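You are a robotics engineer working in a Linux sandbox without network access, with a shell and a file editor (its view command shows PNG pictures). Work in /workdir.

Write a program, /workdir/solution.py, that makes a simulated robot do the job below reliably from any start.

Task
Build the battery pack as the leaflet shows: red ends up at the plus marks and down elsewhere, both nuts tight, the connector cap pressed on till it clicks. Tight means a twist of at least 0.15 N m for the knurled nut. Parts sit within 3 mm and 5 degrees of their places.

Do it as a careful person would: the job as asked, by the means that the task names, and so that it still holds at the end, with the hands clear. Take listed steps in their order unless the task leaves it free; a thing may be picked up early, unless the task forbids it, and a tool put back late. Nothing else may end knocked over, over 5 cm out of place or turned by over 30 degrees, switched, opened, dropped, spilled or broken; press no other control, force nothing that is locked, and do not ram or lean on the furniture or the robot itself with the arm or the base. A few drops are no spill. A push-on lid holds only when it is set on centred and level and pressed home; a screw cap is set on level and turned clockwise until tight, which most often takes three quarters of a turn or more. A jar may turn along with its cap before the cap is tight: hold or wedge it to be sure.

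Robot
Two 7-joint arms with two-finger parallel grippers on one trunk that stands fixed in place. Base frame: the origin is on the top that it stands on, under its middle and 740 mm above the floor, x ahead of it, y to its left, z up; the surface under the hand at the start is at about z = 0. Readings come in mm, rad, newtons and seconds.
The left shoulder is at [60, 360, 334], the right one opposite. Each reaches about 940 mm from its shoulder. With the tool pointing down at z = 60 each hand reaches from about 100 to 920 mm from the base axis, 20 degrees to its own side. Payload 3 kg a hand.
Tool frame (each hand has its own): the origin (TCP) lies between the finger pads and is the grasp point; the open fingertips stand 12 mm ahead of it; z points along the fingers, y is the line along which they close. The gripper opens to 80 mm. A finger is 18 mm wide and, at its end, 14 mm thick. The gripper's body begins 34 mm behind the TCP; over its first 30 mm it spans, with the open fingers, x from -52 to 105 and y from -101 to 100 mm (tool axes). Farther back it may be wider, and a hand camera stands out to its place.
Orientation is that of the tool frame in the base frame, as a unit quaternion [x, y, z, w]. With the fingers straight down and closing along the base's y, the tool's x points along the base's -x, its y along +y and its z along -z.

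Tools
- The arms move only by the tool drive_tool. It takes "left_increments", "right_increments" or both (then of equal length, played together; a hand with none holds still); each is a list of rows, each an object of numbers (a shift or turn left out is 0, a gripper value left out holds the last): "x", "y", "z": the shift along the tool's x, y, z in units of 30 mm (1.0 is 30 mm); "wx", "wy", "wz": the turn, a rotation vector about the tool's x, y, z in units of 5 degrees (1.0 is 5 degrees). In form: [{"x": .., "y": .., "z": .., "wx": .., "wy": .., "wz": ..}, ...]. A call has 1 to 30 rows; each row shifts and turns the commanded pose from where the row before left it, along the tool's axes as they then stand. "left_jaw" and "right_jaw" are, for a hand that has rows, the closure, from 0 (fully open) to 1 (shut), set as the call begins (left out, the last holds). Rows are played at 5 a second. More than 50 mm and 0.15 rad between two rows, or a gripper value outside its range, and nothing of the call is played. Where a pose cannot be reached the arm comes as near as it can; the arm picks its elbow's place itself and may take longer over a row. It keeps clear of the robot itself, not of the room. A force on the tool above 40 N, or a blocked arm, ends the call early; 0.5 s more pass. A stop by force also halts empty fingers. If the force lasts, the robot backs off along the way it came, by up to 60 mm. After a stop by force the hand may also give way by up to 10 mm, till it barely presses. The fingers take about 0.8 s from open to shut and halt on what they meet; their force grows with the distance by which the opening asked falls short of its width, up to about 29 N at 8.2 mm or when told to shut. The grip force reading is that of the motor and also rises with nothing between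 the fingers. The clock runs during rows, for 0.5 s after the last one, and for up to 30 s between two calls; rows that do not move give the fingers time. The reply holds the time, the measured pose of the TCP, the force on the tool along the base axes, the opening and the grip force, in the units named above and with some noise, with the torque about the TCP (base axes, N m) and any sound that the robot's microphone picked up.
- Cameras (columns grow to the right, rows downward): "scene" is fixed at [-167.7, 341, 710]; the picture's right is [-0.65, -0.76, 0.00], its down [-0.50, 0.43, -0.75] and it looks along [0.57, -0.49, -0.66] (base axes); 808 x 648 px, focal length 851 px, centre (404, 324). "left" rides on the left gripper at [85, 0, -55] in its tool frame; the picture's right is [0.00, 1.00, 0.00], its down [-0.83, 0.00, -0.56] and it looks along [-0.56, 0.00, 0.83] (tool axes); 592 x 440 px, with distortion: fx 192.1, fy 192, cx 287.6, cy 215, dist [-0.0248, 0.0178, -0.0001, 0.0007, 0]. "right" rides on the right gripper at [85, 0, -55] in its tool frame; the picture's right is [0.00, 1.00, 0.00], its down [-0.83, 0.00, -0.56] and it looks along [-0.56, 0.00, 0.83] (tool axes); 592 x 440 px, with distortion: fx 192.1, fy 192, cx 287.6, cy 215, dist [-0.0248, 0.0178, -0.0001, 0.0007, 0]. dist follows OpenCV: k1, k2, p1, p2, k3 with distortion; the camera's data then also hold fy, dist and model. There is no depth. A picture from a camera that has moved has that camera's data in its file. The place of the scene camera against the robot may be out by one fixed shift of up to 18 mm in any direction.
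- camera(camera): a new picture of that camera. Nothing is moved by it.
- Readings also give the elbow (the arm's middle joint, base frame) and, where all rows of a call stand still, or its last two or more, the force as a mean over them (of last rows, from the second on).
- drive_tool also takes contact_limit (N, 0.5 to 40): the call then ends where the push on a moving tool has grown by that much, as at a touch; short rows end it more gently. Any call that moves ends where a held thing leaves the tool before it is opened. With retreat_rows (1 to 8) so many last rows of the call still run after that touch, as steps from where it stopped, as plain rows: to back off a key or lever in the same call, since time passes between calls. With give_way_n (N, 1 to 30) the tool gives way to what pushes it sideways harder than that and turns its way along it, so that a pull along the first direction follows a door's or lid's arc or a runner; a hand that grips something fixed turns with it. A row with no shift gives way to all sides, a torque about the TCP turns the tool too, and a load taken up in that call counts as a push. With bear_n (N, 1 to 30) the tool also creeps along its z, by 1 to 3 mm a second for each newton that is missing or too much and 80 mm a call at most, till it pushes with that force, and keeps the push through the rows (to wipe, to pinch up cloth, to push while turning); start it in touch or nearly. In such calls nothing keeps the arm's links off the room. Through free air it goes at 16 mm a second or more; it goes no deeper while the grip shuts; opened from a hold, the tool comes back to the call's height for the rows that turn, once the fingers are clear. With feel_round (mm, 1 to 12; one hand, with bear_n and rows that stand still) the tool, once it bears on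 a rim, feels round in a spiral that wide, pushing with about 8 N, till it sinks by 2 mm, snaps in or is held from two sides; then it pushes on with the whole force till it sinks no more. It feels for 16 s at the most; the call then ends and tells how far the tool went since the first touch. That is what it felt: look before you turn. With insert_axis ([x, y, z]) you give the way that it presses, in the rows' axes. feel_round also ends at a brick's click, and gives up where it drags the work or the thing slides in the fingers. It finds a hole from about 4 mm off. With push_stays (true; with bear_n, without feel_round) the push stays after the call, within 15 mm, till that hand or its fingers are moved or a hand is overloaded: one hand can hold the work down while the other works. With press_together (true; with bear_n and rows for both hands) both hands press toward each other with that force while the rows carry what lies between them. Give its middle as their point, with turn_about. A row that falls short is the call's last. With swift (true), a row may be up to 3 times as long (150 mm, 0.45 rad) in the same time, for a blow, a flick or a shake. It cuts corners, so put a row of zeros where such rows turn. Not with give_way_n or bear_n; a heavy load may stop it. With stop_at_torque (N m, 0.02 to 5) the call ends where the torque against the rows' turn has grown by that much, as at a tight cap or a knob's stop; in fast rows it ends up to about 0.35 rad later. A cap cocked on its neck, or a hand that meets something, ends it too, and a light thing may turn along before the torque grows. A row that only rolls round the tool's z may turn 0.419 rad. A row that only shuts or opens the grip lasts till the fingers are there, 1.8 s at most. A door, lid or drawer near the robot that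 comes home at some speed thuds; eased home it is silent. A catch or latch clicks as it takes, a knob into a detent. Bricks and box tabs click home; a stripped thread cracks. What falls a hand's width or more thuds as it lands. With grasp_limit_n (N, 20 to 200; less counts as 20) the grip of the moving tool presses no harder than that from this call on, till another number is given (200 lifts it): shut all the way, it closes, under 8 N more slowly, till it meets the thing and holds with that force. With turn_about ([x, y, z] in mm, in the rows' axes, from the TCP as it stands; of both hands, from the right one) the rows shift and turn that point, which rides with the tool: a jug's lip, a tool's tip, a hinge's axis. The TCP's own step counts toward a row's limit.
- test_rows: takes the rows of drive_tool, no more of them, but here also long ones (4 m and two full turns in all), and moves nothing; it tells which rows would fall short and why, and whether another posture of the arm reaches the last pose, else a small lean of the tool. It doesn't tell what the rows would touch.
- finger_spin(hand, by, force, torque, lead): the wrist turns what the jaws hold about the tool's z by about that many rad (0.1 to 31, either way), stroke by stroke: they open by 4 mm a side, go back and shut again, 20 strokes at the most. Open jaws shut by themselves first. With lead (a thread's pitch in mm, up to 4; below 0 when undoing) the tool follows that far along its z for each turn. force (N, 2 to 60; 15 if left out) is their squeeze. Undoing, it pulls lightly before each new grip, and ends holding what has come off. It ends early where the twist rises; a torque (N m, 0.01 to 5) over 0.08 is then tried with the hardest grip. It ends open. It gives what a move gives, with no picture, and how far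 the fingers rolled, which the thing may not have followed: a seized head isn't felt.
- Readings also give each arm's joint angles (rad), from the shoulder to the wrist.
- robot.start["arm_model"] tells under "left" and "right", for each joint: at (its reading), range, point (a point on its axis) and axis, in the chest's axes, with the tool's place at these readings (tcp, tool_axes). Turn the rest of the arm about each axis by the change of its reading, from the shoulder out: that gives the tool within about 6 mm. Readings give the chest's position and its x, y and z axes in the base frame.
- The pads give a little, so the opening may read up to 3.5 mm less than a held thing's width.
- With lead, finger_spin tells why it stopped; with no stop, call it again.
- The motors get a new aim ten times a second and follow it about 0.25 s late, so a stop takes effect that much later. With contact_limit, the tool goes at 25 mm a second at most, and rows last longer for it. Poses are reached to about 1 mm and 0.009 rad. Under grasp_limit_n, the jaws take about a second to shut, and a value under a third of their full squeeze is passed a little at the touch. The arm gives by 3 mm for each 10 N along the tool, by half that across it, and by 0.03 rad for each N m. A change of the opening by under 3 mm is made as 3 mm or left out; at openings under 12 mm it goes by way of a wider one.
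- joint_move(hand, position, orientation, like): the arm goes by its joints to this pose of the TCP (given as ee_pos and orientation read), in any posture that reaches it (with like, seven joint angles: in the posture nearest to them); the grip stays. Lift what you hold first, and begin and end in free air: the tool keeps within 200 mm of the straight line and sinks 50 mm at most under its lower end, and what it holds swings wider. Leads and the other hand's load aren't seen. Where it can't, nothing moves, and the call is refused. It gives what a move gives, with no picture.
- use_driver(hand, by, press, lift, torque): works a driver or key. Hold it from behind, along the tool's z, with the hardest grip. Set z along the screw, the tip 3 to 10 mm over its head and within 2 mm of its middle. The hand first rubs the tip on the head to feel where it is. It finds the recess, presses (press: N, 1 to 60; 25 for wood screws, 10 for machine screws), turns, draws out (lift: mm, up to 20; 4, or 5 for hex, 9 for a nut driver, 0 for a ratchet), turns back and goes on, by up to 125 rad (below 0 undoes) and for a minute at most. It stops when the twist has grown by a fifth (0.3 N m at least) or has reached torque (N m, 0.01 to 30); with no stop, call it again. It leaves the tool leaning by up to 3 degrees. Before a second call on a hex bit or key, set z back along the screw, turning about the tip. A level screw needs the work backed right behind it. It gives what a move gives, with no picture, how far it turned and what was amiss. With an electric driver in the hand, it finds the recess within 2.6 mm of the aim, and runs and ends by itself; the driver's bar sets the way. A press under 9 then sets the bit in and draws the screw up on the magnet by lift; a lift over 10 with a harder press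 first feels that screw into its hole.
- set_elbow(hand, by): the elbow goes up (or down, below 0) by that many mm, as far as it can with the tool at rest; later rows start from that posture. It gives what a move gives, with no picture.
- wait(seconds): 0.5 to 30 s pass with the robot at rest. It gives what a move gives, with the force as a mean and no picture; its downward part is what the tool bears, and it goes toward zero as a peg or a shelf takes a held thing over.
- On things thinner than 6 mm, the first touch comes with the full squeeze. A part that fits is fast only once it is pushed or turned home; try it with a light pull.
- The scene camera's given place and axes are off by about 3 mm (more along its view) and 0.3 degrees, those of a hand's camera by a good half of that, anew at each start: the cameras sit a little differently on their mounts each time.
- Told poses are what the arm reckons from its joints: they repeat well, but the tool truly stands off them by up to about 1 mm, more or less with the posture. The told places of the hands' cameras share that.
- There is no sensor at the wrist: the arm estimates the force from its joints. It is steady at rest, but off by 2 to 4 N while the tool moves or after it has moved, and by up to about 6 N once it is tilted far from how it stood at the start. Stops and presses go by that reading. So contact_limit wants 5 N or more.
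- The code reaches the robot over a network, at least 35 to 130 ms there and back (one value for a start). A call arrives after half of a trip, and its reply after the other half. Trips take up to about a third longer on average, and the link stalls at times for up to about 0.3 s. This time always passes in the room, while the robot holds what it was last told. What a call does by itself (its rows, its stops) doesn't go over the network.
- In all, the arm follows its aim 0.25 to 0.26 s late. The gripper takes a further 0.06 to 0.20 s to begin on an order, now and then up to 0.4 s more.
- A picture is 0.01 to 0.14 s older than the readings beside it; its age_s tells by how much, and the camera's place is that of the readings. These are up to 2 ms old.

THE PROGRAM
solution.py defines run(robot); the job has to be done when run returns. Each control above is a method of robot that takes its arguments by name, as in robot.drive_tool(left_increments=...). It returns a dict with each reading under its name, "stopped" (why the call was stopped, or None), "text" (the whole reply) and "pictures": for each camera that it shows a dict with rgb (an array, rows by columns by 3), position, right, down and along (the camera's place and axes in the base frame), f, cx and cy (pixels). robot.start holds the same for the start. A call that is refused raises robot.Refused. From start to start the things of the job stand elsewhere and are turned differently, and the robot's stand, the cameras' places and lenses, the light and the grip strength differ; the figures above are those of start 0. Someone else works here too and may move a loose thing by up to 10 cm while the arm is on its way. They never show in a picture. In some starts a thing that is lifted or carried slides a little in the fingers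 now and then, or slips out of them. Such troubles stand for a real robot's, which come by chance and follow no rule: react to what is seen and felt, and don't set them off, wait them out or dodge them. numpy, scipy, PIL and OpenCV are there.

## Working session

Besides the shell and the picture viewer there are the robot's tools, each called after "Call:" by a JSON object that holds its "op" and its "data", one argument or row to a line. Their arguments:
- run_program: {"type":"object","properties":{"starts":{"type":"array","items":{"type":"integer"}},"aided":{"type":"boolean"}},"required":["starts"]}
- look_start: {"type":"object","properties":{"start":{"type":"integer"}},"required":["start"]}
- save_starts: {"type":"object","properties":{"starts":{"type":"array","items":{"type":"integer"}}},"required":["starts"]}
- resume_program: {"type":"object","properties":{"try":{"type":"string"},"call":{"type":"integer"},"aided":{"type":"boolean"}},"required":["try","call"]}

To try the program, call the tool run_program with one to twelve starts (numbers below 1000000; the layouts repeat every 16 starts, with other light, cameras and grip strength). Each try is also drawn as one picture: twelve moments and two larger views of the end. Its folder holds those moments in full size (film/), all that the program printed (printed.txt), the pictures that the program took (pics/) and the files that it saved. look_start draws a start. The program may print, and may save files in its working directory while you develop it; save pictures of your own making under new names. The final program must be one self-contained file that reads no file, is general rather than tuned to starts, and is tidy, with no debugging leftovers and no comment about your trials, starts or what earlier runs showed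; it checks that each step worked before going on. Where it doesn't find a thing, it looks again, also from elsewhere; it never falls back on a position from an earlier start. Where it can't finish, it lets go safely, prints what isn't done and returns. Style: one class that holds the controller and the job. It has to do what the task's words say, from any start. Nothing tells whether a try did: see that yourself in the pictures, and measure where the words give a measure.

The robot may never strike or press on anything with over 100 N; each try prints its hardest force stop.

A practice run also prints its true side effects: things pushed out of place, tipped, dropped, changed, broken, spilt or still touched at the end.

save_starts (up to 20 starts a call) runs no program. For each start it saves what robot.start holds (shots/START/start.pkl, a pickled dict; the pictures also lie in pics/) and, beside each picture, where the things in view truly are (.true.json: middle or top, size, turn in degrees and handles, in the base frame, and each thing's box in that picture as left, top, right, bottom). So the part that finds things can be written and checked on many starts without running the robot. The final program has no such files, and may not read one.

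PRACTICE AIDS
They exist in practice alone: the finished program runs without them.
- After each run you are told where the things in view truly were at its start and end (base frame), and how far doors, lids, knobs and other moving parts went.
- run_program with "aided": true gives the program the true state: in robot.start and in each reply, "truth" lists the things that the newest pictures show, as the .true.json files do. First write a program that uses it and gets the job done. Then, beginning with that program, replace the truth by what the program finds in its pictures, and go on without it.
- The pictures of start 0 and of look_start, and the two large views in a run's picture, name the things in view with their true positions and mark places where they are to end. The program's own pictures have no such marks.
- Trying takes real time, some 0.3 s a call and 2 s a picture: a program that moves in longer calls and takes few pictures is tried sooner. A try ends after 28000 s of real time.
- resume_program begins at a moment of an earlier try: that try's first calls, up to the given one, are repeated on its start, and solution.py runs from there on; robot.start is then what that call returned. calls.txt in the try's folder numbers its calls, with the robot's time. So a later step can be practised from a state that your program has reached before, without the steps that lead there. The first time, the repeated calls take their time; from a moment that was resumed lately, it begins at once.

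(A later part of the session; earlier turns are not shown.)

```bash
cd /workdir; cat src/a_geometry.py src/b_vision.py
```

```text
"""Builds the battery pack of the leaflet from loose parts, by the two hand cameras and by touch.

Lengths are in mm and forces in N. A pose is a 4 x 4 matrix in the robot's base frame.
"""
from itertools import chain, islice, product
from types import SimpleNamespace

import cv2
import numpy as np
from scipy import ndimage
from scipy.spatial.transform import Rotation

MAT, WOOD, GREY, GREEN, RED, ORANGE, YELLOW, HIDDEN = range(8)
UP = np.array([0., 0., 1.])
DOWN = np.diag([-1., 1., -1.])
MAT_TOP = 14.
BASE_TOP = 40.5


# ---------------------------------------------------------------- poses

def turn(axes, degrees):
    """Rotation about the named axes, each as the ones before have left it."""
    return Rotation.from_euler(axes.upper(), degrees, degrees=True).as_matrix()


def pose(position=(0, 0, 0), axes=np.eye(3)):
    matrix = np.eye(4)
    matrix[:3, :3], matrix[:3, 3] = axes, position
    return matrix


def shifted(matrix, by):
    return pose(by) @ matrix


def nudged(matrix, twist):
    """The pose shifted by twist[:3] and turned about its own origin by the rotation vector twist[3:]."""
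    return pose(matrix[:3, 3] + twist[:3], Rotation.from_rotvec(twist[3:]).as_matrix() @ matrix[:3, :3])


def carry(matrix, points):
    return np.asarray(points, float) @ matrix[:3, :3].T + matrix[:3, 3]


def unit(vectors):
    return vectors / np.maximum(np.linalg.norm(vectors, axis=-1, keepdims=True), 1e-9)


def lattice(*ranges):
    return np.array(list(product(*ranges)), float)


def apart(first, second):
    """How far two poses differ, with a degree counted as 0.7 mm."""
    turned = Rotation.from_matrix(first[:3, :3].T @ second[:3, :3]).magnitude()
    return max(np.linalg.norm((first - second)[:3, 3]), 40 * turned)


def swing(start, end):
    """The smallest rotation that takes one direction into another."""
    return Rotation.align_vectors([end], [start])[0].as_matrix()


# ---------------------------------------------------------------- shapes

def circle(centre, radius):
    """Points and tangents along a level circle."""
    angle = np.linspace(0, 2 * np.pi, int(np.clip(2.5 * radius, 10, 24)), endpoint=False)
    outward = np.c_[np.cos(angle), np.sin(angle), 0 * angle]
    return np.c_[centre + radius * outward, np.cross(UP, outward)]


def line(start, end):
    """Points and tangents along a straight edge, short of its corners."""
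    along = np.subtract(end, start)
    count = int(np.clip(np.linalg.norm(along) / 3, 2, 14))
    share = np.linspace(.18, .82, count)[:, None]
    return np.c_[start + share * along, np.tile(unit(along), (count, 1))]


def oblong(centre, half_x, half_y):
    corners = centre + np.array([[-1, -1, 0], [1, -1, 0], [1, 1, 0], [-1, 1, 0]]) * [half_x, half_y, 0]
    return np.vstack([line(corners[i - 1], corners[i]) for i in range(4)])


def prism(middle, low, high, normals, reach, rim, colour):
    """An upright convex solid: its bounding planes, its corners and points on its skin."""
    middle = np.array([*middle, 0.])
    planes = np.vstack([np.c_[normals, reach + normals @ middle], [0, 0, 1, high], [0, 0, -1, -low]])
    corners = np.vstack([middle + rim + z * UP for z in (low, high)])
    skin = [middle + .6 * rim + z * UP for z in (low, high)]
    skin += [middle + normals * reach[:, None] + (low + share * (high - low)) * UP for share in (.3, .7)]
    return SimpleNamespace(middle=middle, low=low, high=high, planes=planes, corners=corners,
                           skin=np.vstack(skin), colour=colour, radius=None)


def block(middle, half_x, half_y, low, high, colour):
    normals = np.array([[1., 0, 0], [-1, 0, 0], [0, 1, 0], [0, -1, 0]])
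    solid = prism(middle, low, high, normals, np.array([half_x, half_x, half_y, half_y]),
                  lattice((-half_x, half_x), (-half_y, half_y), (0,)), colour)
    solid.edges = np.vstack([oblong(solid.middle + z * UP, half_x, half_y) for z in (low, high)]
                            + [line(solid.corners[i], solid.corners[i + 4]) for i in range(4)])
    return solid


def drum(middle, radius, low, high, colour):
    angle = np.radians(np.arange(0, 360, 22.5))
    normals = np.c_[np.cos(angle), np.sin(angle), 0 * angle]
    solid = prism(middle, low, high, normals, np.full(len(angle), radius), radius * normals, colour)
    solid.radius = radius
    solid.edges = np.vstack([circle(solid.middle + z * UP, radius) for z in (low, high)])
    return solid


def shape(solids, marks=()):
    """A part's model: convex solids, and marks such as the rims of holes."""
    corners = np.vstack([s.corners for s in solids])
    return SimpleNamespace(solids=solids, edges=np.vstack([s.edges for s in solids] + list(marks)), corners=corners,
                           radius=np.linalg.norm(corners, axis=1).max())


WELLS = lattice((-34.5, -11.5, 11.5, 34.5), (-11.5, 11.5))
RODS = lattice((-60, 60), (0,))
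POCKETS = lattice((-23, 23), (0,))
PLUG = np.array([88., 0.])

SHAPES = {
    'cell': shape([drum((0, 0), 9, -32.5, 22.5, GREEN), drum((0, 0), 9, 22.5, 32.5, RED)]),
    'sleeve': shape([drum((0, 0), 6.25, -14.3, 14.3, RED)]),
    'nut': shape([drum((0, 0), 9.8, -3, 7, GREY), drum((0, 0), 6.3, -7, -3, GREY)],
                 [circle(z * UP, 2.4) for z in (-7, 7)]),
    'cap': shape([block((0, 0), 7, 10.5, -7.5, 7.5, YELLOW)]),
    'bridge': shape([block((0, 0), 20.8, 20.8, -7.5, -3.4, ORANGE), block((0, 0), 6.7, 6.7, -3.4, 7.2, ORANGE)]),
    'collar': shape([block((0, 0), 70, 26, -10, -2, GREY), block((0, 0), 46.5, 23.2, -2, 9.2, GREY)]
                    + [drum(rod, 8, -2, 10, GREY) for rod in RODS],
                    [circle((*rod, 10), 2.8) for rod in RODS] + [oblong((*p, 9.2), 22, 21.8) for p in POCKETS]),
    'cover': shape([block((0, 0), 70, 26, -3, 3, GREY)],
                   [circle((*rod, 3), 2.8) for rod in RODS] + [oblong((*p, 3), 8.5, 8.5) for p in POCKETS]),
    'base': shape([block((0, 0), 70, 26, -26, 0, GREY), block(PLUG, 4, 8, -10, -2.5, YELLOW),
                   block((85, 0), 15, 14, -26, -16, GREY)] + [drum(rod, 2.5, 0, 63.5, GREY) for rod in RODS],
                  [circle((*well, 0), 9.45) for well in WELLS]),
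    'mat': shape([block((0, 0), 278, 128, -MAT_TOP, 0, MAT)]),
    'holders': shape([drum(ring, 13, 0, 10, GREY) for ring in lattice((-248, -202, -156, -110), (22, 84))]
                     + [drum(peg, 2.5, 0, 8, GREY) for peg in ((-235, -62), (-185, -62), (-120, -85), (-65, -85))]
                     + [block((rail, 4), 3, 21, 0, 8, GREY) for rail in (159, 249)]),
    'leaflet': shape([block((0, 154), 210, 149, -2, 0, GREY)]),
}


def crossing(planes, start, direction):
    """Where the rays start + t * direction enter and leave a convex solid."""
    rate = direction @ planes[:, :3].T
    rate = np.where(np.abs(rate) < 1e-9, 1e-9, rate)
    t = (planes[:, 3] - start @ planes[:, :3].T) / rate
    return np.where(rate < 0, t, -np.inf).max(-1), np.where(rate > 0, t, np.inf).min(-1)


def in_sight(eye, points, things):
    """Which of the points none of the things hides from the eye."""
    free = np.ones(len(points), bool)
    for thing in things:
        back = np.linalg.inv(thing.pose)
        start = carry(back, eye)
        rays = carry(back, points) - start
        if not (np.linalg.norm(np.cross(unit(rays), start), axis=1) < SHAPES[thing.kind].radius).any():
            continue
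        for solid in SHAPES[thing.kind].solids:
            enter, leave = crossing(solid.planes - [0, 0, 0, .3], start, rays)
            free &= (enter > leave) | (enter > 1) | (leave < 0)
    return free


def thing_at(kind, matrix):
    return SimpleNamespace(kind=kind, pose=matrix, resting=True, views=[], checked=False, unclear=False, moves=0)


# ---------------------------------------------------------------- the hand

def finger_points(width, side):
    rows = []
    for z in (12, 6, 0, -6, -14, -22, -30):
        half, inner, outer = (np.interp(z, (-22, -6), ends) for ends in ((10.5, 9), (6, 0), (26, 14)))
        rows.append(lattice(np.linspace(-half, half, 4), side * (width / 2 + np.linspace(inner, outer, 3)), (z,)))
    return np.vstack(rows)


HAND_POINTS = np.vstack(
    [lattice((-20, -7, 7, 20), np.linspace(-100, 100, 17), (-34,)),
     lattice((-22, 22), np.linspace(-100, 100, 17), (-50, -70, -90)),
     lattice((-52, -41, -30), (-16, -5, 5, 16), (-38, -52, -65, -78))]
    + [lattice((x,), (-12, 0, 12), (z,)) for x, z in
       ((97, -45), (103, -54), (108, -63), (97, -72), (86, -80), (85, -53), (73, -62), (58, -71), (43, -80))]
    + [circle(z * UP, radius)[:, :3] for z, radius in ((-70, 35), (-107, 44), (-130, 48), (-155, 55), (-190, 55))])


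# ---------------------------------------------------------------- pictures

# Typical colours, as the logarithms of red and of blue over green.
HUES = np.array([(MAT, -.17, .07), (WOOD, .21, -.31), (WOOD, .28, -.42), (GREY, .04, -.05), (GREY, .07, -.12),
                 (GREEN, -.27, -.32), (RED, .48, -.06), (RED, 1., -.2), (RED, 1.3, -.5), (ORANGE, .5, -.42),
                 (ORANGE, .75, -.75), (YELLOW, .18, -.66), (YELLOW, .28, -1.), (GREEN, -.4, -.6)])
# The classes that a colour is seen in, with what its blurred rim turns into.
SHADES = {GREY: (GREY,), GREEN: (GREEN, YELLOW), RED: (RED, ORANGE), ORANGE: (ORANGE, RED), YELLOW: (YELLOW,)}


def colours_of(image):
    """The colour class of each pixel, with the white balance taken from the mat and the table."""
    smooth = np.log(cv2.GaussianBlur(image, (0, 0), .8) + 4)
    chroma = smooth[..., [0, 2]] - smooth[..., 1:2]

    def nearest(values):
        return (values @ HUES[:, 1:].T - (HUES[:, 1:] ** 2).sum(1) / 2).argmax(-1)

    sample = chroma[:260:6, ::6].reshape(-1, 2)
    cast = np.zeros(2)
    for _ in range(4):
        index = nearest(sample - cast)
        floor = index < 3
        if floor.sum() > 200:
            cast = np.median(sample[floor] - HUES[np.minimum(index[floor], 1), 1:], axis=0)
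    colours = HUES[nearest(chroma - cast), 0].astype(np.uint8)
    near_mat, near_wood = (ndimage.maximum_filter(colours == floor, 5) for floor in (MAT, WOOD))
    colours[(colours == GREY) & near_mat & near_wood] = MAT  # the two blur into grey at the mat's edge
    return colours


def project(view, points):
    local = (points - view.pose[:3, 3]) @ view.pose[:3, :3]
    depth = np.maximum(local[..., 2], 1e-3)
    x, y = np.clip(local[..., 0] / depth, -4, 4), np.clip(local[..., 1] / depth, -4, 4)
    k1, k2, p1, p2, k3 = view.dist
    r = x * x + y * y
    gain = 1 + r * (k1 + r * (k2 + r * k3))
    bent = np.stack([x * gain + 2 * p1 * x * y + p2 * (r + 2 * x * x),
                     y * gain + p1 * (r + 2 * y * y) + 2 * p2 * x * y], -1)
    return bent * view.focal + view.centre


def look_up(image, pixels, outside):
    column, row = np.rint(pixels).astype(int).T
    inside = (column >= 2) & (column < image.shape[1] - 2) & (row >= 2) & (row < image.shape[0] - 2)
    return np.where(inside, image[row * inside, column * inside], outside)


def paint(view, image, points, value, margin):
    """Fills the outline that the points have in the view."""
    outline = cv2.convexHull(np.rint(project(view, points)).astype(np.int32))
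    cv2.fillConvexPoly(image, outline, value)
    cv2.polylines(image, [outline], True, value, margin)


def make_view(picture, hand, mount, tool, width):
    """A picture with its camera's corrected pose, and its colours with the hand itself blanked out."""
    image = picture['rgb'].astype(np.float32)
    axes = np.c_[picture['right'], picture['down'], picture['along']]
    told = pose(picture['position'], Rotation.from_matrix(axes).as_matrix())
    view = SimpleNamespace(hand=hand, pose=told @ mount, image=cv2.GaussianBlur(image, (0, 0), .5),
                           colours=colours_of(image), gaps={}, dist=picture['dist'],
                           focal=np.array([picture['f'], picture['fy']]),
                           centre=np.array([picture['cx'], picture['cy']]) - .5)
    for side in (-1, 1):
        finger = finger_points(width, side)
        for piece in (finger[finger[:, 2] >= -6], finger[finger[:, 2] <= -6]):
            paint(view, view.colours, carry(tool, piece), HIDDEN, 5)
    view.colours[int(project(view, carry(tool, (20, 0, -34)))[1]) - 6:] = HIDDEN
    return view


# ---------------------------------------------------------------- fitting models to edges

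def visible_edges(view, thing, others):
    """Points and tangents of the thing's edges and outlines that the view can see."""
    eye = view.pose[:3, 3]
    model = SHAPES[thing.kind]
    edges = [model.edges]
    for solid in model.solids:
        if solid.radius:
            to_eye = (carry(np.linalg.inv(thing.pose), eye) - solid.middle) * [1, 1, 0]
            cosine = min(1, solid.radius / max(np.linalg.norm(to_eye), 1e-6))
            for side in (-1, 1):
                foot = solid.middle + solid.radius * turn('z', side * np.degrees(np.arccos(cosine))) @ unit(to_eye)
                edges.append(line(foot + solid.low * UP, foot + solid.high * UP))
    edges = np.vstack(edges)
    points, tangents = carry(thing.pose, edges[:, :3]), edges[:, 3:] @ thing.pose[:3, :3].T
    seen = look_up(view.colours, project(view, points), HIDDEN) != HIDDEN
    seen[seen] = in_sight(eye, points[seen], [thing, *others])
    return points[seen], tangents[seen]


def match_edges(view, points, tangents, reach):
    """Looks across each edge for the picture's own.

    Gives how many pixels away it lies, how plain it is, and how that distance answers a shift of the point.
    """
    pixels = project(view, points)
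    slopes = (project(view, points[:, None] + .1 * np.eye(3)) - pixels[:, None]) / .1
    along = unit(np.einsum('ni,nij->nj', tangents, slopes))
    across = along[:, ::-1] * [1, -1]
    steps = np.arange(-reach - 1, reach + 1.01, .25)
    profile = 0
    for aside in (-1, 0, 1):
        grid = ((pixels + aside * along)[:, None] + steps[:, None] * across[:, None]).astype(np.float32)
        profile = profile + cv2.remap(view.image, grid, None, cv2.INTER_CUBIC) / 3
    change = np.linalg.norm(profile[:, 4:] - profile[:, :-4], axis=2)
    change /= np.linalg.norm(profile, axis=2).mean(1, keepdims=True) + 60
    before, here, after, steps = change[:, :-2], change[:, 1:-1], change[:, 2:], steps[3:-3]
    peaks = here * ((here > before) & (here >= after))
    best = np.arange(len(points)), np.argmax(peaks * np.exp(-.5 * (steps / reach) ** 2), 1)
    bend = np.minimum(before[best] - 2 * here[best] + after[best], -1e-9)
    offset = steps[best[1]] + np.clip((before[best] - after[best]) / bend / 8, -.25, .25)
    return offset, np.clip(peaks[best] / .1, 0, 1), np.einsum('nij,nj->ni', slopes, across)


def edge_equations(view, thing, others, reach):
    """Points on the thing's edges with their weighted pull toward the picture's edges."""
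    points, tangents = visible_edges(view, thing, others)
    if not len(points):
        return points, points, np.zeros(0)
    offset, plain, slope = match_edges(view, points, tangents, reach)
    weight = plain * np.clip(1 - (offset / reach) ** 2, 0, 1) / np.sqrt(1 + (2.5 * offset / reach) ** 2) / .5
    return points, slope * weight[:, None], offset * weight


def outline_equations(view, thing, reach):
    """Points of the thing with their weighted pull back into the patch that has its colours."""
    model = SHAPES[thing.kind]
    if thing.kind not in view.gaps:
        foreign = ~np.isin(view.colours, [HIDDEN] + [shade for s in model.solids for shade in SHADES[s.colour]])
        gap = cv2.distanceTransform(foreign.astype(np.uint8), cv2.DIST_L2, 3)
        view.gaps[thing.kind] = np.minimum(8 * gap, 255).astype(np.uint8)
    points = carry(thing.pose, model.edges[:, :3])
    pixels = project(view, points[:, None] + .5 * np.eye(4, 3, -1))
    gap = ndimage.map_coordinates(view.gaps[thing.kind], pixels.T[::-1], float, order=1).T / 8
    weight = (gap[:, 0] > .3) / (1 + (gap[:, 0] / reach) ** 2)
    return points, (gap[:, 1:] - gap[:, :1]) / .5 * weight[:, None], -gap[:, 0] * weight


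def twist_rows(points, slopes, frame):
    """How the equations answer a shift along and a turn about the axes of a frame."""
    return np.c_[slopes @ frame[:3, :3], np.cross(points - frame[:3, 3], slopes) @ frame[:3, :3]]


def spread(shift, degrees):
    return np.r_[shift, np.radians(degrees)]


RESTING = spread((5, 5, .01), (.02, .02, 15))
TUMBLED = spread((5, 5, 5), (15, 15, 15))
COARSE = (10, 10, 8, 6, 5, 4, 3, 3)


def fit(thing, views, freedom, others=(), axes=np.eye(3), coarse=(), fine=(3, 2, 2, 1.5, 1.5)):
    """The thing moved to where it matches the views, within its freedom along and about the axes.

    The coarse steps go by its colour's outline and the fine ones by its edges; each has a reach in pixels.
    """
    thing = thing_at(thing.kind, thing.pose)
    moved = np.zeros(6)
    for index, reach in enumerate((*coarse, *fine)):
        normal, pull = np.diag(freedom ** -2.), -moved / freedom ** 2
        for view in views:
            points, slopes, offsets = (outline_equations(view, thing, reach) if index < len(coarse)
                                       else edge_equations(view, thing, others, reach))
            rows = twist_rows(points, slopes, pose(thing.pose[:3, 3], axes))
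            normal, pull = normal + rows.T @ rows, pull + rows.T @ offsets
        step = np.linalg.solve(normal, pull)
        moved += step
        thing.pose = nudged(thing.pose, np.r_[axes @ step[:3], axes @ step[3:]])
    thing.edges, thing.colour = agreement(thing, views, others)
    return thing


def agreement(thing, views, others):
    """The shares of the thing's visible edges that are found in the views, and of its skin that has its colour."""
    edges, skin = [np.zeros(3 * len(views) + 1)], [np.zeros(len(views) + 1)]
    for view in views:
        points, tangents = visible_edges(view, thing, others)
        if len(points):
            offset, plain, _ = match_edges(view, points, tangents, 1.5)
            edges.append(plain * np.exp(-(offset / .9) ** 2))
        for solid in SHAPES[thing.kind].solids:
            points = carry(thing.pose, solid.skin)
            found = look_up(view.colours, project(view, points), HIDDEN)
            seen = (found != HIDDEN) & ((found != GREY) | (solid.colour == GREY))
            if thing.kind == 'nut':  # its sides mirror the floor
                seen &= points[:, 2] > thing.pose[2, 3] + 4
            seen &= in_sight(view.pose[:3, 3], points, [thing, *others])
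            skin.append(np.isin(found[seen], SHADES[solid.colour]))
    return np.hstack(edges).mean(), np.hstack(skin).mean()


def calibrate(base, views, mounts):
    """Refines the base's pose and the mounts of both cameras together, and the views with them."""
    freedom = np.r_[spread((9, 9, .5), (.1, .1, 5)), np.tile(spread((1.5, 1.5, 2.5), (.25, .25, .25)), 2)]
    slots = {'left': slice(6, 12), 'right': slice(12, 18)}
    moved = np.zeros(18)
    for reach in (7, 7, 6, 6, 5, 5, 4, 4, 3, 3, 2, 2, 1.5, 1.5):
        normal, pull = np.diag(freedom ** -2.), -moved / freedom ** 2
        for view in views:
            points, slopes, offsets = edge_equations(view, base, (), reach)
            rows = np.zeros((len(points), 18))
            rows[:, :6] = twist_rows(points, slopes, pose(base.pose[:3, 3]))
            rows[:, slots[view.hand]] = -twist_rows(points, slopes, view.pose)
            normal, pull = normal + rows.T @ rows / 9, pull + rows.T @ offsets / 9
        step = np.linalg.solve(normal, pull)
        moved += step
        base.pose = nudged(base.pose, step[:6])
        for hand, slot in slots.items():
            change = nudged(pose(), step[slot])
            mounts[hand] = mounts[hand] @ change
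            for view in views:
                if view.hand == hand:
                    view.pose = view.pose @ change
```

```bash
cd /workdir; cat src/c_finding.py
```

```text
# ---------------------------------------------------------------- finding things

AREA = np.array([(40., -640.), (720., 560.)])
VOXEL = 3.
POSTS = ((60, 360, 96), (60, -360, 96), (0, 0, 60))  # the robot's own columns and mast: x, y and radius
KINDS = {'cell': (GREEN, 8), 'bridge': (ORANGE, 2), 'sleeve': (RED, 2), 'cap': (YELLOW, 1),
         'collar': (GREY, 1), 'cover': (GREY, 1), 'nut': (GREY, 2)}  # main colour and number
STANCES = {'cell': ((0, 0, 1), (0, 0, -1), (1, 0, 0)), 'sleeve': ((0, 0, 1), (1, 0, 0)),
           'nut': ((0, 0, 1), (0, 0, -1), (1, 0, 0)), 'cap': ((0, 0, 1), (0, 1, 0)),
           'bridge': ((0, 0, 1),), 'collar': ((0, 0, 1),), 'cover': ((0, 0, 1),)}  # own axes that can point up
ROUND = ('cell', 'sleeve', 'nut')
PLATES = ('collar', 'cover')


def ground(step):
    """Points of the table's plane over the working area, as rows (x) by columns (y)."""
    x, y = np.meshgrid(*(np.arange(*ends, step) for ends in AREA.T), indexing='ij')
    return np.stack([x, y, 0 * x], -1)


def colour_at(view, points):
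    return look_up(view.colours, project(view, points), HIDDEN)


def share_of(views, height, colours):
    """For each spot of a level plane, the share of the views that see it in one of the colours."""
    spots = ground(2)
    seen = np.array([colour_at(view, spots.reshape(-1, 3) + height * UP) for view in views])
    share = np.isin(seen, colours).sum(0) / np.maximum((seen != HIDDEN).sum(0), 1)
    return share.reshape(spots.shape[:2]).astype(np.float32)


def best_oblong(share, half, rim, yaws):
    """Where an oblong is best filled, with its rim (-x, +x, -y, +y) left empty: the score and a level pose."""
    size = int(np.hypot(*half) + max(rim)) // 2
    offsets = 2 * lattice(*[range(-size, size + 1)] * 2, (0,))
    best = (-np.inf, None)
    for yaw in yaws:
        x, y, _ = (offsets @ turn('z', yaw)).T
        inner = (np.abs(x) <= half[0]) & (np.abs(y) <= half[1])
        outer = ((x > -half[0] - rim[0]) & (x < half[0] + rim[1])
                 & (y > -half[1] - rim[2]) & (y < half[1] + rim[3]) & ~inner)
        kernel = (inner / inner.sum() - outer / outer.sum()).reshape(2 * size + 1, -1).astype(np.float32)
        _, fill, _, (column, row) = cv2.minMaxLoc(cv2.filter2D(share, -1, kernel, borderType=cv2.BORDER_CONSTANT))
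        if fill > best[0]:
            best = (fill, pose((*(AREA[0] + (2 * row, 2 * column)), 0), turn('z', yaw)))
    return best


def find_base(views):
    """The pack's base, which stands in the middle of the mat with its connector toward one end."""
    share = share_of(views, MAT_TOP, [MAT])
    yaws = range(0, 180, 6)
    for around in (np.arange(-4, 4.1, .5), ()):
        fill, middle = best_oblong(share, (275, 125), (12,) * 4, yaws)
        yaws = np.degrees(np.arctan2(middle[1, 0], middle[0, 0])) + np.array(around)
    if fill < .4:
        return None
    ends = [thing_at('base', shifted(middle, BASE_TOP * UP) @ pose(axes=turn('z', yaw))) for yaw in (0, 180)]
    plug = SHAPES['base'].solids[1].skin
    return max(ends, key=lambda base: sum((colour_at(view, carry(base.pose, plug)) == YELLOW).sum() for view in views))


def find_leaflet(views, base):
    """The leaflet, by its lower edge beyond the mat."""
    share = share_of(views, 4, [GREY, GREEN, RED, ORANGE, YELLOW])
    share[ground(2)[..., 0] < base.pose[0, 3] + 120] = 0
    fill, strip = best_oblong(share, (210, 8), (14, 14, 12, 0), np.arange(-102, -77, 1.5))
    if fill < .4:
        return None
    return fit(thing_at('leaflet', strip @ pose((0, -11, 0), turn('x', 60))), views, RESTING, fine=(4, 3, 2, 2))


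def mat_under(base):
    return thing_at('mat', shifted(base.pose, (MAT_TOP - base.pose[2, 3]) * UP))


def inside(thing, points, margin):
    local = carry(np.linalg.inv(thing.pose), points)
    return np.any([(local @ s.planes[:, :3].T - s.planes[:, 3]).max(-1) < margin
                   for s in SHAPES[thing.kind].solids], axis=0)


def floor_at(mat, points, margin=0):
    """The height of the mat or the table under the points."""
    local = np.abs(carry(np.linalg.inv(mat.pose), points)[..., :2])
    return MAT_TOP * (local < SHAPES['mat'].corners.max(0)[:2] + margin).all(-1)


def outline_of(view, things):
    """The pixels that the things cover."""
    covered = np.zeros_like(view.colours)
    for thing in things:
        for solid in SHAPES[thing.kind].solids:
            corners = carry(thing.pose, solid.corners)
            paint(view, covered, (corners[:, None] + corners).reshape(-1, 3) / 2, 1, 5)
    return covered > 0


def carve(views, mat, leaflet, known):
    """Voxels that few views see through to the floor or the leaflet, with the number of views for each colour.

    What the views show of the known things speaks neither for nor against a voxel.
    """
    spots = ground(VOXEL).reshape(-1, 3)
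    spots[:, 2] = floor_at(mat, spots)
    points = (spots + (np.arange(3, 90, VOXEL)[:, None, None] * UP)).reshape(-1, 3).astype(np.float32)
    votes = np.zeros((len(points), 8), np.uint8)
    for view in views:
        colours = view.colours.copy()
        colours[outline_of(view, [leaflet]) & (colours == GREY)] = WOOD
        colours[outline_of(view, known) & (colours > WOOD)] = HIDDEN
        votes[np.arange(len(points)), look_up(colours, project(view, points), HIDDEN)] += 1
        keep = votes[:, MAT] + votes[:, WOOD] <= 2
        points, votes = points[keep], votes[keep]
    keep = votes[:, GREY:HIDDEN].sum(1) >= np.maximum(2, 3 * (votes[:, MAT] + votes[:, WOOD]))
    local = carry(np.linalg.inv(leaflet.pose), points)
    keep &= (np.abs(local[:, 0]) > 218) | (local[:, 2] > 4)
    for x, y, _ in POSTS:
        keep &= np.hypot(points[:, 0] - x, points[:, 1] - y) > 125
    return points[keep].astype(float), votes[keep]


def lumps(points, density):
    """A label for each voxel by the connected lump that it is in; 0 where it has too few neighbours."""
    index = np.rint((points - points.min(0)) / VOXEL).astype(int)
    grid = np.zeros(index.max(0) + 1, np.float32)
    grid[tuple(index.T)] = 1
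    return ndimage.label(ndimage.uniform_filter(grid, 3, mode='constant') > density)[0][tuple(index.T)]


def clusters(points, kind):
    """Clouds of voxels of about a part's size, the most fitting first."""
    if not len(points):
        return []
    volume = sum(np.prod(np.ptp(s.corners, axis=0)) for s in SHAPES[kind].solids) / VOXEL ** 3
    labels = lumps(points, .45)
    clouds = []
    for label in np.flatnonzero(np.bincount(labels) > .15 * volume):
        cloud = points[labels == label]
        while label and .15 * volume < len(cloud) < 8 * volume:
            core = cloud[np.argmin(np.linalg.norm(cloud - cloud.mean(0), axis=1))]
            near = np.linalg.norm(cloud - core, axis=1) < 1.3 * SHAPES[kind].radius
            clouds.append(cloud[near])
            cloud = cloud[~near]
    return sorted((c for c in clouds if len(c) > .15 * volume), key=lambda c: abs(np.log(len(c) / volume)))


def standing(kind, up, yaw, spot):
    """The pose of a part that rests on the spot with one of its own axes up."""
    axes = turn('z', yaw) @ swing(up, UP)
    return pose(spot - UP * (SHAPES[kind].corners @ axes[2]).min(), axes)


def score(thing):
    return thing.edges * (.3 + .7 * thing.colour)


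def best_views(views, point, count):
    """The views that show the point from nearest and most steeply."""
    def remoteness(view):
        ray = view.pose[:3, 3] - point
        return np.linalg.norm(ray) / max(unit(ray)[2], .01) ** 2
    return sorted((view for view in views if colour_at(view, point) != HIDDEN), key=remoteness)[:count]


def refit(thing, views, freedom, others, reach=2):
    """The best of several fits that start around the thing's pose."""
    starts = [np.zeros(3), *(reach * sign * axis for axis in thing.pose[:3, :3].T for sign in (-1, 1))]
    fits = [fit(thing_at(thing.kind, shifted(thing.pose, start * (freedom[:3] > 1))), views, freedom, others,
                fine=(5, 4, 3, 2, 2, 1.5)) for start in starts]
    return max(fits, key=score)


def identify(kind, middle, views, mat, others):
    """The pose of a part near a point that fits the views best: a resting one unless a tumbled one is much better."""
    yaws = {'cell': range(0, 360, 45), 'nut': range(0, 360, 45), 'bridge': (0, 30, 60)}.get(kind, range(0, 180, 45))
    resting = [standing(kind, up, yaw, middle * [1, 1, 0] + level * UP)
               for level in {float(floor_at(mat, middle, margin)) for margin in (-6, 6)} for up in STANCES[kind]
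               for yaw in (yaws if kind not in ROUND or not up[2] else (0,))]
    coarse = () if kind == 'nut' else COARSE
    found = []
    for freedom, merit in ((RESTING, 1), (TUMBLED, .85)):
        poses = resting if freedom is RESTING else (
            [pose(middle, guess.pose[:3, :3]) for guess in rough[-3:]]
            + [pose(middle, rough[-1].pose[:3, :3] @ turn(axis, lean)) for axis in 'xy' for lean in (-25, 25)])
        rough = sorted((fit(thing_at(kind, p), views[:4], freedom, others, coarse=coarse, fine=(3, 2)) for p in poses),
                       key=score)
        for guess in rough[-2:]:
            part = fit(guess, views, freedom, others)
            if guess is rough[-1] and kind != 'nut':
                part = refit(part, views, freedom, others, SHAPES[kind].radius / 6)
            part.resting = freedom is RESTING
            corners = carry(part.pose, SHAPES[kind].corners)
            height = (corners[:, 2] - floor_at(mat, corners, -3)).min()
            strayed = max(0, np.linalg.norm(part.pose[:3, 3] - middle) - SHAPES[kind].radius)
            part.edges *= np.exp(-(max(0, -1.5 - height, height - 22) + strayed) / 4)
            found.append((merit * score(part), part))
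    return max(found, key=lambda pair: pair[0])[1]


def find_plates(kinds, views, mat, others, margin):
    """The collar and the cover, among the grey oblongs of their size."""
    height = MAT_TOP + 11
    share = share_of(views, height, [GREY])
    share[floor_at(mat, ground(2), margin) == 0] = 0
    for thing in others:
        if thing.kind == 'leaflet':
            local = carry(np.linalg.inv(thing.pose), ground(2) + height * UP)
            share[(np.abs(local[..., 0]) < 230) & (local[..., 2] < 15)] = 0
        else:
            share[inside(thing, ground(2) + height * UP, 3)] = 0
    found = []
    for _ in range(len(kinds) + 2):
        fill, spot = best_oblong(share, (70, 26), (8,) * 4, range(0, 180, 4))
        if fill < .25:
            break
        share[inside(thing_at('cover', spot), ground(2), 3)] = 0
        seen = best_views(views, spot[:3, 3] + height * UP, 5)
        for kind, raised, yaw in product(kinds, (0, 8), (-2, 0, 2)):
            start = spot @ standing(kind, UP, yaw, (floor_at(mat, spot[:3, 3]) + raised) * UP)
            for freedom, merit in ((spread((5, 5, .05), (.02, .02, 5)), 1), (spread((5, 5, 5), (5, 5, 5)), .8)):
                part = fit(thing_at(kind, start), seen, freedom, others, fine=(4, 3, 2, 2, 1.5))
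                part.resting = merit == 1
                found.append((merit * score(part), part))
    parts = []
    for merit, part in sorted(found, key=lambda pair: -pair[0]):
        if merit > .3 and all(p.kind != part.kind and not inside(p, part.pose[:3, 3], 10) for p in parts):
            parts.append(part)
    return parts


def find_parts(views, mat, leaflet, known, wanted, margin):
    """Parts other than the known things on the mat or within a margin of it, no more of a kind than are wanted."""
    points, votes = carve(views, mat, leaflet, known)
    colour = GREY + (votes[:, GREY:HIDDEN] * [1, 1.5, 1.5, 1.5, 1.5]).argmax(1)
    colour[floor_at(mat, points, margin) == 0] = HIDDEN
    parts = []
    for kind, (own_colour, _) in KINDS.items():
        others = [leaflet, *known, *parts]
        if kind == PLATES[0] and any(wanted[k] for k in PLATES):
            parts += find_plates([k for k in PLATES if wanted[k]], views, mat, others, margin)
        if kind in PLATES or not wanted[kind]:
            continue
        free = points[colour == own_colour]
        for thing in others[1:]:
            free = free[~inside(thing, free, 6)]
        found = [identify(kind, cloud.mean(0), best_views(views, cloud.mean(0), 7), mat, others)
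                 for cloud in clusters(free, kind)[:wanted[kind] + 4]]
        found = sorted((p for p in found if score(p) > .25), key=score, reverse=True)
        parts += [p for i, p in enumerate(found)
                  if not any(inside(q, p.pose[:3, 3], 3) for q in found[:i] + others)][:wanted[kind]]
    return parts


def find_clutter(views, mat, leaflet, known):
    """Points of whatever else stands on the mat and the table."""
    points, votes = carve(views, mat, leaflet, [leaflet, *known])
    points = points[(votes[:, GREY:HIDDEN].sum(1) >= 4) | (floor_at(mat, points, 110) == 0)]
    for thing in known:
        points = points[~inside(thing, points, 4)]
    points = points[points[:, 2] - floor_at(mat, points, 6) > 7]
    if not len(points):
        return points
    labels = lumps(points, 0)
    return points[np.isin(labels, labels[points[:, 2] - floor_at(mat, points) < 13])]


def vanished(view, part, others):
    """Whether the view shows bare floor, from nearby, where a part should be."""
    points = carry(part.pose, np.vstack([solid.skin for solid in SHAPES[part.kind].solids]))
    found = colour_at(view, points)[in_sight(view.pose[:3, 3], points, [part, *others])]
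    return np.linalg.norm((view.pose - part.pose)[:3, 3]) < 330 and (found <= WOOD).sum() > .85 * len(found) + 2


def in_fingers(part, view, tool, others):
    """A held part as the view shows it. One view tells little about distance, so that stays unless it has slid."""
    axes, ray = tool[:3, :3], unit((part.pose - view.pose)[:3, 3])
    lean = (3 if part.kind in PLATES else .02,) * 3
    firm = fit(part, [view], spread((3, 1, .02), lean), others, np.c_[np.cross(axes[:, 1], ray), axes[:, 1], ray])
    slid = max((fit(thing_at(part.kind, shifted(part.pose, axes @ start)), [view], spread((3, 1, 3), lean), others, axes)
                for start in lattice((-3, 0, 3), (0,), (-3, 0, 3, 6))), key=score)
    return slid if score(slid) > 1.25 * score(firm) + .02 else firm


def cap_turned_to_opening(cap, views, others):
    """The cap with its own -z on the long face that shows the opening, or on the one that it stands on.

    A closed face is evenly lit, an open one is not. None if that can't be told from the views.
    """
    spots = lattice(np.linspace(-5.5, 5.5, 7), np.linspace(-8.5, 8.5, 9), (-7.2,))
    trend = np.c_[spots[:, :2], np.ones(len(spots))]
    faces = []
    for quarter in range(4):
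        turned = cap.pose @ pose(axes=turn('y', 90 * quarter))
        points, uneven = carry(turned, spots), []
        for view in views:
            ray = view.pose[:3, 3] - turned[:3, 3]
            if (-turned[:3, 2] @ ray > .002 * ray @ ray + 20 and (colour_at(view, points) != HIDDEN).all()
                    and in_sight(view.pose[:3, 3], points, others).all()):
                light = np.log(ndimage.map_coordinates(view.image[..., 1], project(view, points).T[::-1], order=1) + 9)
                uneven.append((light - trend @ np.linalg.lstsq(trend, light)[0]).std())
        faces.append((np.mean(uneven) if uneven else None, turned))
    shown = sorted((face for face in faces if face[0] is not None), key=lambda face: face[0])
    unseen = [turned for uneven, turned in faces if uneven is None]
    if shown and shown[-1][0] > .11:
        return shown[-1][1]
    return unseen[0] if len(unseen) == 1 else None


def plus_columns(base, views):
    """Which of the four columns of wells have a red plus mark on the base's side; None if that isn't plain."""
    redness = []
    for x in np.unique(WELLS[:, 0]):
        shares = [0]
        for side, view in product((-1, 1), views):
            points = carry(base.pose, lattice(x + np.arange(-4, 5), (26 * side,), np.arange(-13, -5)))
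            ray = view.pose[:3, 3] - points.mean(0)
            if side * base.pose[:3, 1] @ unit(ray) > .35 and np.linalg.norm(ray) < 300:
                shares.append(np.isin(colour_at(view, points), SHADES[RED]).mean())
        redness.append(np.mean(shares))
    low, high = np.sort(redness)[1:3]
    return np.array(redness) >= high if high > 2 * low + .02 else None
```

```bash
cd /workdir; cat src/d_planning.py
```

```text
# ---------------------------------------------------------------- the arms

def arm_model(start, hand):
    model = start['arm_model'][hand]
    chest = np.array(start['chest position'])
    low, high = np.array(model['range']).T
    return SimpleNamespace(at=np.array(model['at']), low=low, high=high, axes=np.array(model['axis']),
                           points=model['point'] + chest, side=-np.sign(model['axis'][0][2]),
                           tool=pose(model['tcp'] + chest, np.array(model['tool_axes']).T))


def forward(arm, joints):
    """For rows of joint angles: the tool's poses, and a point on and the direction of each joint's axis."""
    frame = np.tile(np.eye(4), (len(joints), 1, 1))
    points, axes = [], []
    for angles, axis, point in zip((joints - arm.at).T, arm.axes, arm.points):
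        points.append(frame[:, :3, :3] @ point + frame[:, :3, 3])
        axes.append(frame[:, :3, :3] @ axis)
        step = np.tile(np.eye(4), (len(joints), 1, 1))
        step[:, :3, :3] = Rotation.from_rotvec(angles[:, None] * unit(axis)).as_matrix()
        step[:, :3, 3] = point - step[:, :3, :3] @ point
        frame = frame @ step
    return frame @ arm.tool, np.stack(points, 1), np.stack(axes, 1)


def heading(tools):
    """How far the tool is turned about the vertical from DOWN, its lean aside."""
    return np.arctan2(-tools[..., 1, 0] - tools[..., 0, 1], tools[..., 1, 1] - tools[..., 0, 0])


def bearing(arm, tools):
    """The direction of the wrist as seen from the shoulder."""
    wrist = tools[..., :3, 3] - 200 * tools[..., :3, 2] - arm.points[0]
    return np.arctan2(wrist[..., 1], wrist[..., 0])


def wrapped(angle, middle=0):
    return (angle - middle + np.pi) % (2 * np.pi) + middle - np.pi


def inverse(arm, tools):
    """Joint angles for each pose with the elbow up, whether they reach it, and where the wrist then is."""
    joints = np.tile([0, .2, 0, 2.2, 0, .8, 0], (len(tools), 1))
    joints[:, 0] = -arm.side * bearing(arm, tools)
    joints[:, 6] = wrapped(arm.side * (heading(tools) - bearing(arm, tools)), (arm.low[6] + arm.high[6]) / 2)
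    low, high = arm.low + .08, arm.high - .08
    ease = np.tile([1, 1, .4, 1, 1, 1, 1], (len(tools), 1))
    for _ in range(18):
        reached, points, axes = forward(arm, joints)
        error = np.c_[(tools - reached)[:, :3, 3] / 300,
                      Rotation.from_matrix(tools[:, :3, :3] @ reached[:, :3, :3].mT).as_rotvec()]
        rates = np.concatenate([np.cross(axes, reached[:, None, :3, 3] - points) / 300, axes], 2)
        weights = ease * np.where((joints <= low) | (joints >= high), .1, 1)
        rates *= weights[..., None]
        step = weights * (rates @ np.linalg.solve(rates.mT @ rates + 5e-4 * np.eye(6), error[..., None]))[..., 0]
        joints = np.clip(joints + step / np.maximum(1, 2 * np.abs(step).max(1, keepdims=True)), low, high)
    return joints, np.linalg.norm(error, axis=1) < .003, points[:, 4]


# ---------------------------------------------------------------- room for the hand

MARGINS = (1, 3, 6, 11)
CRAMPED = np.array([np.inf, 4, 1.5, .5, 0])  # the cost of a pose by how many of the margins it keeps
WRIST_POINTS = np.array([(58, 0, -25), (-58, 0, -25), (0, 58, -25), (0, -58, -25), (0, 0, -65)])


def grid_index(points):
    index = np.clip(points[..., :2] - AREA[0] + .5, 0, AREA[1] - AREA[0] - 1).astype(int)
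    return index[..., 0], index[..., 1]


def relief(mat, things, clutter):
    """Maps of the height of the floor and of what stands on it, the latter also grown by each of the margins."""
    spots = ground(1)
    heights = np.zeros(spots.shape[:2], np.float32)
    np.maximum.at(heights, grid_index(clutter), clutter[:, 2] + np.where(clutter[:, 2] > 80, 80, 1))
    heights = cv2.dilate(heights, np.ones((3, 3)))
    floor = np.zeros_like(heights)
    for thing in (mat, thing_at('holders', mat.pose), *things):
        back = np.linalg.inv(thing.pose)
        for solid in SHAPES[thing.kind].solids:
            window = tuple(slice(i.min(), i.max() + 1) for i in grid_index(carry(thing.pose, solid.corners)))
            enter, leave = crossing(solid.planes, carry(back, spots[window] + 999 * UP), -back[:3, 2])
            layer = floor if thing is mat else heights
            layer[window] = np.maximum(layer[window], (999 - enter) * (enter < leave))
    for x, y, radius in POSTS:
        cv2.circle(heights, (int(y - AREA[0, 1]), int(x - AREA[0, 0])), radius, 999, -1)
    grown = [cv2.dilate(heights, cv2.getStructuringElement(cv2.MORPH_ELLIPSE, (2 * m + 1,) * 2)) for m in MARGINS]
    floor = cv2.dilate(floor, np.ones((3, 3))) + .7
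    return SimpleNamespace(floor=floor, heights=heights, grown=[
        np.maximum(floor, (layer + .6 * (margin - 1)) * (layer > 0)) for layer, margin in zip(grown, MARGINS)])


def room(terrain, points):
    """For each set of points, how many of the margins it keeps."""
    index = grid_index(points)
    return sum((points[..., 2] > layer[index]).all(-1) for layer in terrain.grown)


def hand_points(tools, width, load=np.zeros((0, 3))):
    """Points on the hand and its load at each pose; those of the hand's body are set a little low, for safety."""
    points = np.vstack([HAND_POINTS, finger_points(width, -1), finger_points(width, 1), load])
    points = points @ tools[:, :3, :3].mT + tools[:, None, :3, 3]
    points[:, :len(HAND_POINTS), 2] -= 2.5
    return points


def effort(arm, terrain, tools, width):
    """How cramped the hand and how strained the arm would be at each pose; infinite where it can't be."""
    cost = CRAMPED[room(terrain, hand_points(tools, width))]
    free = np.isfinite(cost)
    if free.any():
        joints, reached, wrist = inverse(arm, tools[free])
        to_limit = np.minimum(joints - arm.low, arm.high - joints)
        strain = 6 * np.maximum(0, .4 - to_limit).sum(1) + .5 * np.abs(joints[:, 2])
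        cost[free] += np.where(reached, strain + CRAMPED[room(terrain, wrist[:, None] + WRIST_POINTS)], np.inf)
    return cost


def cheapest(costs, count=None):
    order = np.argsort(costs)[:count]
    return order[np.isfinite(costs[order])]


# ---------------------------------------------------------------- paths

def between(start, end, turning, count):
    """Poses from after the start to the end, turning about the vertical by the given angle on the way."""
    ends = Rotation.from_matrix([start[:3, :3], turn('z', -np.degrees(turning)) @ end[:3, :3]])
    lean = (ends[0].inv() * ends[1]).as_rotvec()
    return [pose(start[:3, 3] + share * (end - start)[:3, 3],
                 turn('z', share * np.degrees(turning)) @ (ends[0] * Rotation.from_rotvec(share * lean)).as_matrix())
            for share in np.arange(1, count + 1) / count]


def subdivided(path, shift, angle):
    """The path with more poses put in, so that no step shifts or turns by more than is given."""
    poses = [path[0]]
    for start, end in zip(path, path[1:]):
        turned = Rotation.from_matrix(start[:3, :3].T @ end[:3, :3]).magnitude()
        count = int(max(np.linalg.norm((end - start)[:3, 3]) / shift, turned / angle) + .999)
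        poses += between(start, end, 0, count)
    return poses


def rows_along(path):
    """The increments of drive_tool that lead from the path's first pose through the others."""
    rows = []
    for start, end in zip(path, path[1:]):
        step = np.linalg.inv(start) @ end
        values = np.r_[step[:3, 3] / 30, Rotation.from_matrix(step[:3, :3]).as_rotvec(degrees=True) / 5]
        rows.append(dict(zip(('x', 'y', 'z', 'wx', 'wy', 'wz'), values.tolist())))
    return rows


def routes(arm, terrain, start, roll, end, width, load, hub):
    """Paths that rise, cross over everything and sink to the end: straight, then by way of the hub.

    The wrist's roll at the start tells which way round the hand has to turn.
    """
    end_roll = inverse(arm, end[None])[0][0, 6]
    turning = wrapped(heading(end) - heading(start),
                      arm.side * (end_roll - roll) + bearing(arm, end) - bearing(arm, start))
    midway = pose(hub, turn('z', np.degrees(heading(start) + turning / 2)) @ DOWN)
    for stops, turns in (([start, end], [1]), ([start, midway, end], [.5, .5]),
                         ([start, pose(hub, start[:3, :3]), pose(hub, end[:3, :3]), end], [0, 1, 0])):
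        for clear in (122, 160):
            def raised(tool):
                return shifted(tool, UP * max(0, clear - hand_points(tool[None], width, load)[0, :, 2].min()))
            path = [raised(start)]
            for first, second, share in zip(stops, stops[1:], turns):
                count = 1 + int(abs(share * turning))
                path += map(raised, between(raised(first), raised(second), share * turning, count))
            if room(terrain, hand_points(np.array(subdivided(path, 20, .15)), width, load)).min() >= 2:
                yield [*path, end]
                break


def viewpoints(point, distances, tilts):
    """Poses of the tool that point at a point from all round, and the yaw and the distance of each."""
    table = lattice(range(-180, 180, 15), tilts, distances)
    axes = turn('zy', table[:, :2]) @ DOWN
    return (np.array([pose(point - distance * a[:, 2], a) for a, distance in zip(axes, table[:, 2])]),
            table[:, 0], table[:, 2])


# ---------------------------------------------------------------- grips

def holding(along, travel, tilts=(0,), aslant=(0,), short=0, drop=0):
    """How a kind of part is handled.

    along, aslant: how far up its axis the TCP goes to fit it and to turn it.
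    travel: how far it sinks after it meets the pack. tilts: of the tool, at which it can be fitted.
    short: by how many degrees a turn may fall short. drop: how far over its seat it is let go.
    """
    return SimpleNamespace(along=along, travel=travel, tilts=tilts, aslant=aslant, short=short, drop=drop)


HOLDS = {'cell': holding(34.5, 10, aslant=(26, 14, 2), drop=11),
         'sleeve': holding(16.5, 63, aslant=(12,), short=8),
         'collar': holding(3.5, 34),
         'bridge': holding(11.5, 5, tilts=(0, -15, 15)),
         'cover': holding(3, 14),
         'nut': holding(7, 4, short=15, drop=4.5),
         'cap': holding(7.5, 7, tilts=(30, 35, 40, 45), short=15)}
SPINS = {'bridge': range(0, 360, 90), 'collar': (0, 180), 'cover': (0, 180), 'cap': (0, 180)}
GAPE, RELEASE = 12, 7  # how much wider than a part the jaws open to take it and to let it go
HOVER = 22
FINGERTIPS = lattice((-9, 9), (0,), (12,))


def spins_of(kind):
    return SPINS.get(kind, range(0, 360, 15))


def lifted(local, up, bottom):
    """The tool's pose in a part's frame, moved along up until the fingertips are clear of the level bottom."""
    return shifted(local, up * max(0, bottom + 1.3 - (carry(local, FINGERTIPS) @ up).min()))


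def hover_over(tool):
    """The pose from which the tool comes down to a grip: as nearly over it as keeps the part between the fingers."""
    return shifted(tool, HOVER * unit(UP - tool[2, 1] * tool[:3, 1]))


def grip_frames(part, goal, purpose):
    """Frames within the part whose z is to point up next: in the goal's stance, or as it stands for a shift."""
    for flip in (0, 180) if part.kind == 'sleeve' and purpose != 'shift' else (180 * (goal[2, 2] < 0),):
        axes = turn('x', flip)
        up = part.pose[2, :3] @ axes
        if part.kind in ROUND:
            axes = axes @ turn('z', np.degrees(np.arctan2(up[1], up[0])))
            up = part.pose[2, :3] @ axes
        if purpose == 'shift':
            axes = axes @ swing(UP, np.sign(up) * (np.abs(up) == np.abs(up).max()))
        yield pose(axes=axes)


def grip_points(part, purpose, corners, across, over):
    """Where in its grip frame the TCP may go on a part, and a cost for each."""
    hold, length = HOLDS[part.kind], np.ptp(corners @ across)
    if purpose == 'turn' and part.kind != 'bridge':
        return [(height * (-1 if over else 1) * UP, rank) for rank, height in enumerate(hold.aslant)]
    height = hold.along if purpose == 'fit' or part.kind == 'bridge' else max(0, corners[:, 2].max() - 6)
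    offsets = (0,) if length < 50 else (0, -18, 18) if purpose == 'fit' else np.linspace(-1, 1, 5) * (length / 2 - 11)
    return [(height * UP + offset * across, abs(offset) / 15) for offset in offsets]


def grips(part, goal, purpose):
    """Ways to take a part, to 'fit' it, to 'turn' it toward its goal's stance or to 'shift' it as it stands.

    Each has the tool's pose, the part's pose in the tool, the part's own directions that are up when it is let go
    and once it has settled, the width between the jaws, their opening beforehand and a cost.
    """
    kind, hold, fitting = part.kind, HOLDS[part.kind], purpose == 'fit'
    found = []
    for frame in grip_frames(part, goal, purpose):
        placed = part.pose @ frame
        up_now = placed[2, :3]
        corners = carry(np.linalg.inv(frame), SHAPES[kind].corners)
        by_knob = kind == 'bridge' and frame[2, 2] > .5
        gripped = SHAPES[kind].solids[1].corners if by_knob else corners
        over = purpose == 'turn' and up_now[2] < -.5  # it takes two turns
        spins = spins_of(kind) if fitting or (abs(frame[2, 2]) > .5 and kind != 'cap') else range(0, 360, 90)
        askew = len(spins) == 4 and (purpose == 'shift' or (by_knob and not fitting))
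        for spin, tilt, short in product(spins, hold.tilts if fitting else range(-150, 151, 5),
                                         {0, hold.short * (purpose == 'turn')}):
            axes = turn('zy', (spin, tilt)) @ DOWN
            across, closing = turn('z', spin).T[:2]
            stance = across * np.sign(tilt) if over else UP
            up = Rotation.from_rotvec(short * np.sign(tilt) * closing, degrees=True).apply(stance)
            slants = np.degrees(np.arccos(np.clip(-axes[:, 2] @ np.c_[up_now, up], -1, 1)))
            width = np.ptp(gripped @ closing)
            if slants.max() > 63 or abs(closing @ up_now) > (.2 if kind in ROUND else .5) or width > 66:
                continue
            for (point, cost), skew in product(grip_points(part, purpose, corners, across, over),
                                               range(-40, 41, 8) if askew and tilt % 15 == 0 else (0,)):
                local = pose(point, axes)
                if by_knob:
                    local = lifted(local, UP, SHAPES[kind].solids[0].high)
                elif not (fitting and kind == 'cover' and placed[2, 3] > MAT_TOP + 7):  # on its stand
                    for direction in (up_now, up):
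                        local = lifted(local, direction, (corners @ direction).min())
                span = np.ptp(gripped @ turn('z', skew) @ closing)
                cost += (slants ** 2).sum() / 1500 + (abs(skew) + short) / 8 + 5 * abs(closing @ up_now)
                found += [SimpleNamespace(kind=kind, tool=placed @ pose(axes=turn('z', skew)) @ local, width=width,
                                          held=np.linalg.inv(frame @ local), up=frame[:3, :3] @ up,
                                          stance=frame[:3, :3] @ stance, opening=round(span + gape),
                                          cost=cost + 2.5 * (gape < GAPE))
                          for gape in (GAPE, GAPE / 2) if span + gape <= 80]
    return found


def settled(grip, place):
    """A part that has been let go at a place, once it has come to rest."""
    corners = SHAPES[grip.kind].corners
    sunk = (corners @ grip.stance).min() - (corners @ grip.up).min()
    return thing_at(grip.kind, pose(place[:3, 3] - sunk * UP, swing(place[:3, :3] @ grip.stance, UP) @ place[:3, :3]))


def ranked_grips(arm, terrain, options):
    """The grips that the arm can take with their costs, the best first."""
    costs = np.array([grip.cost for grip in options])
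    openings = np.array([grip.opening for grip in options])
    for opening in set(openings):
        tools = np.array([grip.tool for grip in options])[openings == opening]
        costs[openings == opening] += effort(arm, terrain, tools, opening)
    return [(costs[index], options[index]) for index in cheapest(costs)]


def seats(kind, goal):
    """The poses that count as the goal, as high over it as the part is let go."""
    flips = (0, 180) if kind == 'sleeve' else (0,)
    return np.array([shifted(goal, HOLDS[kind].drop * UP) @ pose(axes=turn('zx', (spin, flip)))
                     for spin in spins_of(kind) for flip in flips])


def resting_places(terrain, part, up):
    """Poses on level, roomy ground for a part with one of its axes up, and a cost for each."""
    def distance_from(mask):
        return cv2.distanceTransform((~mask).astype(np.uint8), cv2.DIST_L2, 3)

    on_mat = terrain.floor > MAT_TOP
    spots = ground(20).reshape(-1, 3)
    spots[:, 2] = MAT_TOP * on_mat[grid_index(spots)]
    places = np.array([standing(part.kind, up, yaw, np.zeros(3)) for yaw in range(0, 360, 15)])
    places = np.repeat(places[None], len(spots), 0)
    places[..., :3, 3] += spots[:, None]
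    places = places.reshape(-1, 4, 4)
    corners = SHAPES[part.kind].corners
    outline = lattice(*np.linspace(corners.min(0), corners.max(0), 3).T)
    under = grid_index(outline @ places[:, :3, :3].mT + places[:, None, :3, 3])
    middle = grid_index(places[:, :3, 3])
    to_mat, to_table = distance_from(on_mat), distance_from(~on_mat)
    to_things = distance_from(terrain.heights > 0)[under].min(1)
    moved = np.linalg.norm((places - part.pose)[:, :2, 3], axis=1)
    costs = (np.maximum(0, 115 - distance_from(terrain.heights > 48)[middle]) / 20
             + np.maximum(0, 40 - to_things) / 8 + moved / 150 + to_mat[middle] / 40
             + np.maximum(0, 240 - places[:, 0, 3]) / 20)
    level = (to_table[under].min(1) > 8) | (to_mat[under].min(1) > 28)
    best = cheapest(np.where(level & (to_things > 12) & (moved > 15) & (to_mat[middle] < 110), costs, np.inf), 900)
    return places[best], costs[best]


def ranked_targets(arm, terrain, grip, places, costs):
    """The places at which the arm can let go of a part that it holds by the grip, with their costs, the best first."""
    tools = places @ np.linalg.inv(grip.held)
    turning = np.abs(wrapped(heading(tools) - heading(grip.tool)))
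    costs = costs + turning / 3 + effort(arm, terrain, tools, grip.width + RELEASE)
    return [(costs[index], places[index]) for index in cheapest(costs)]
```

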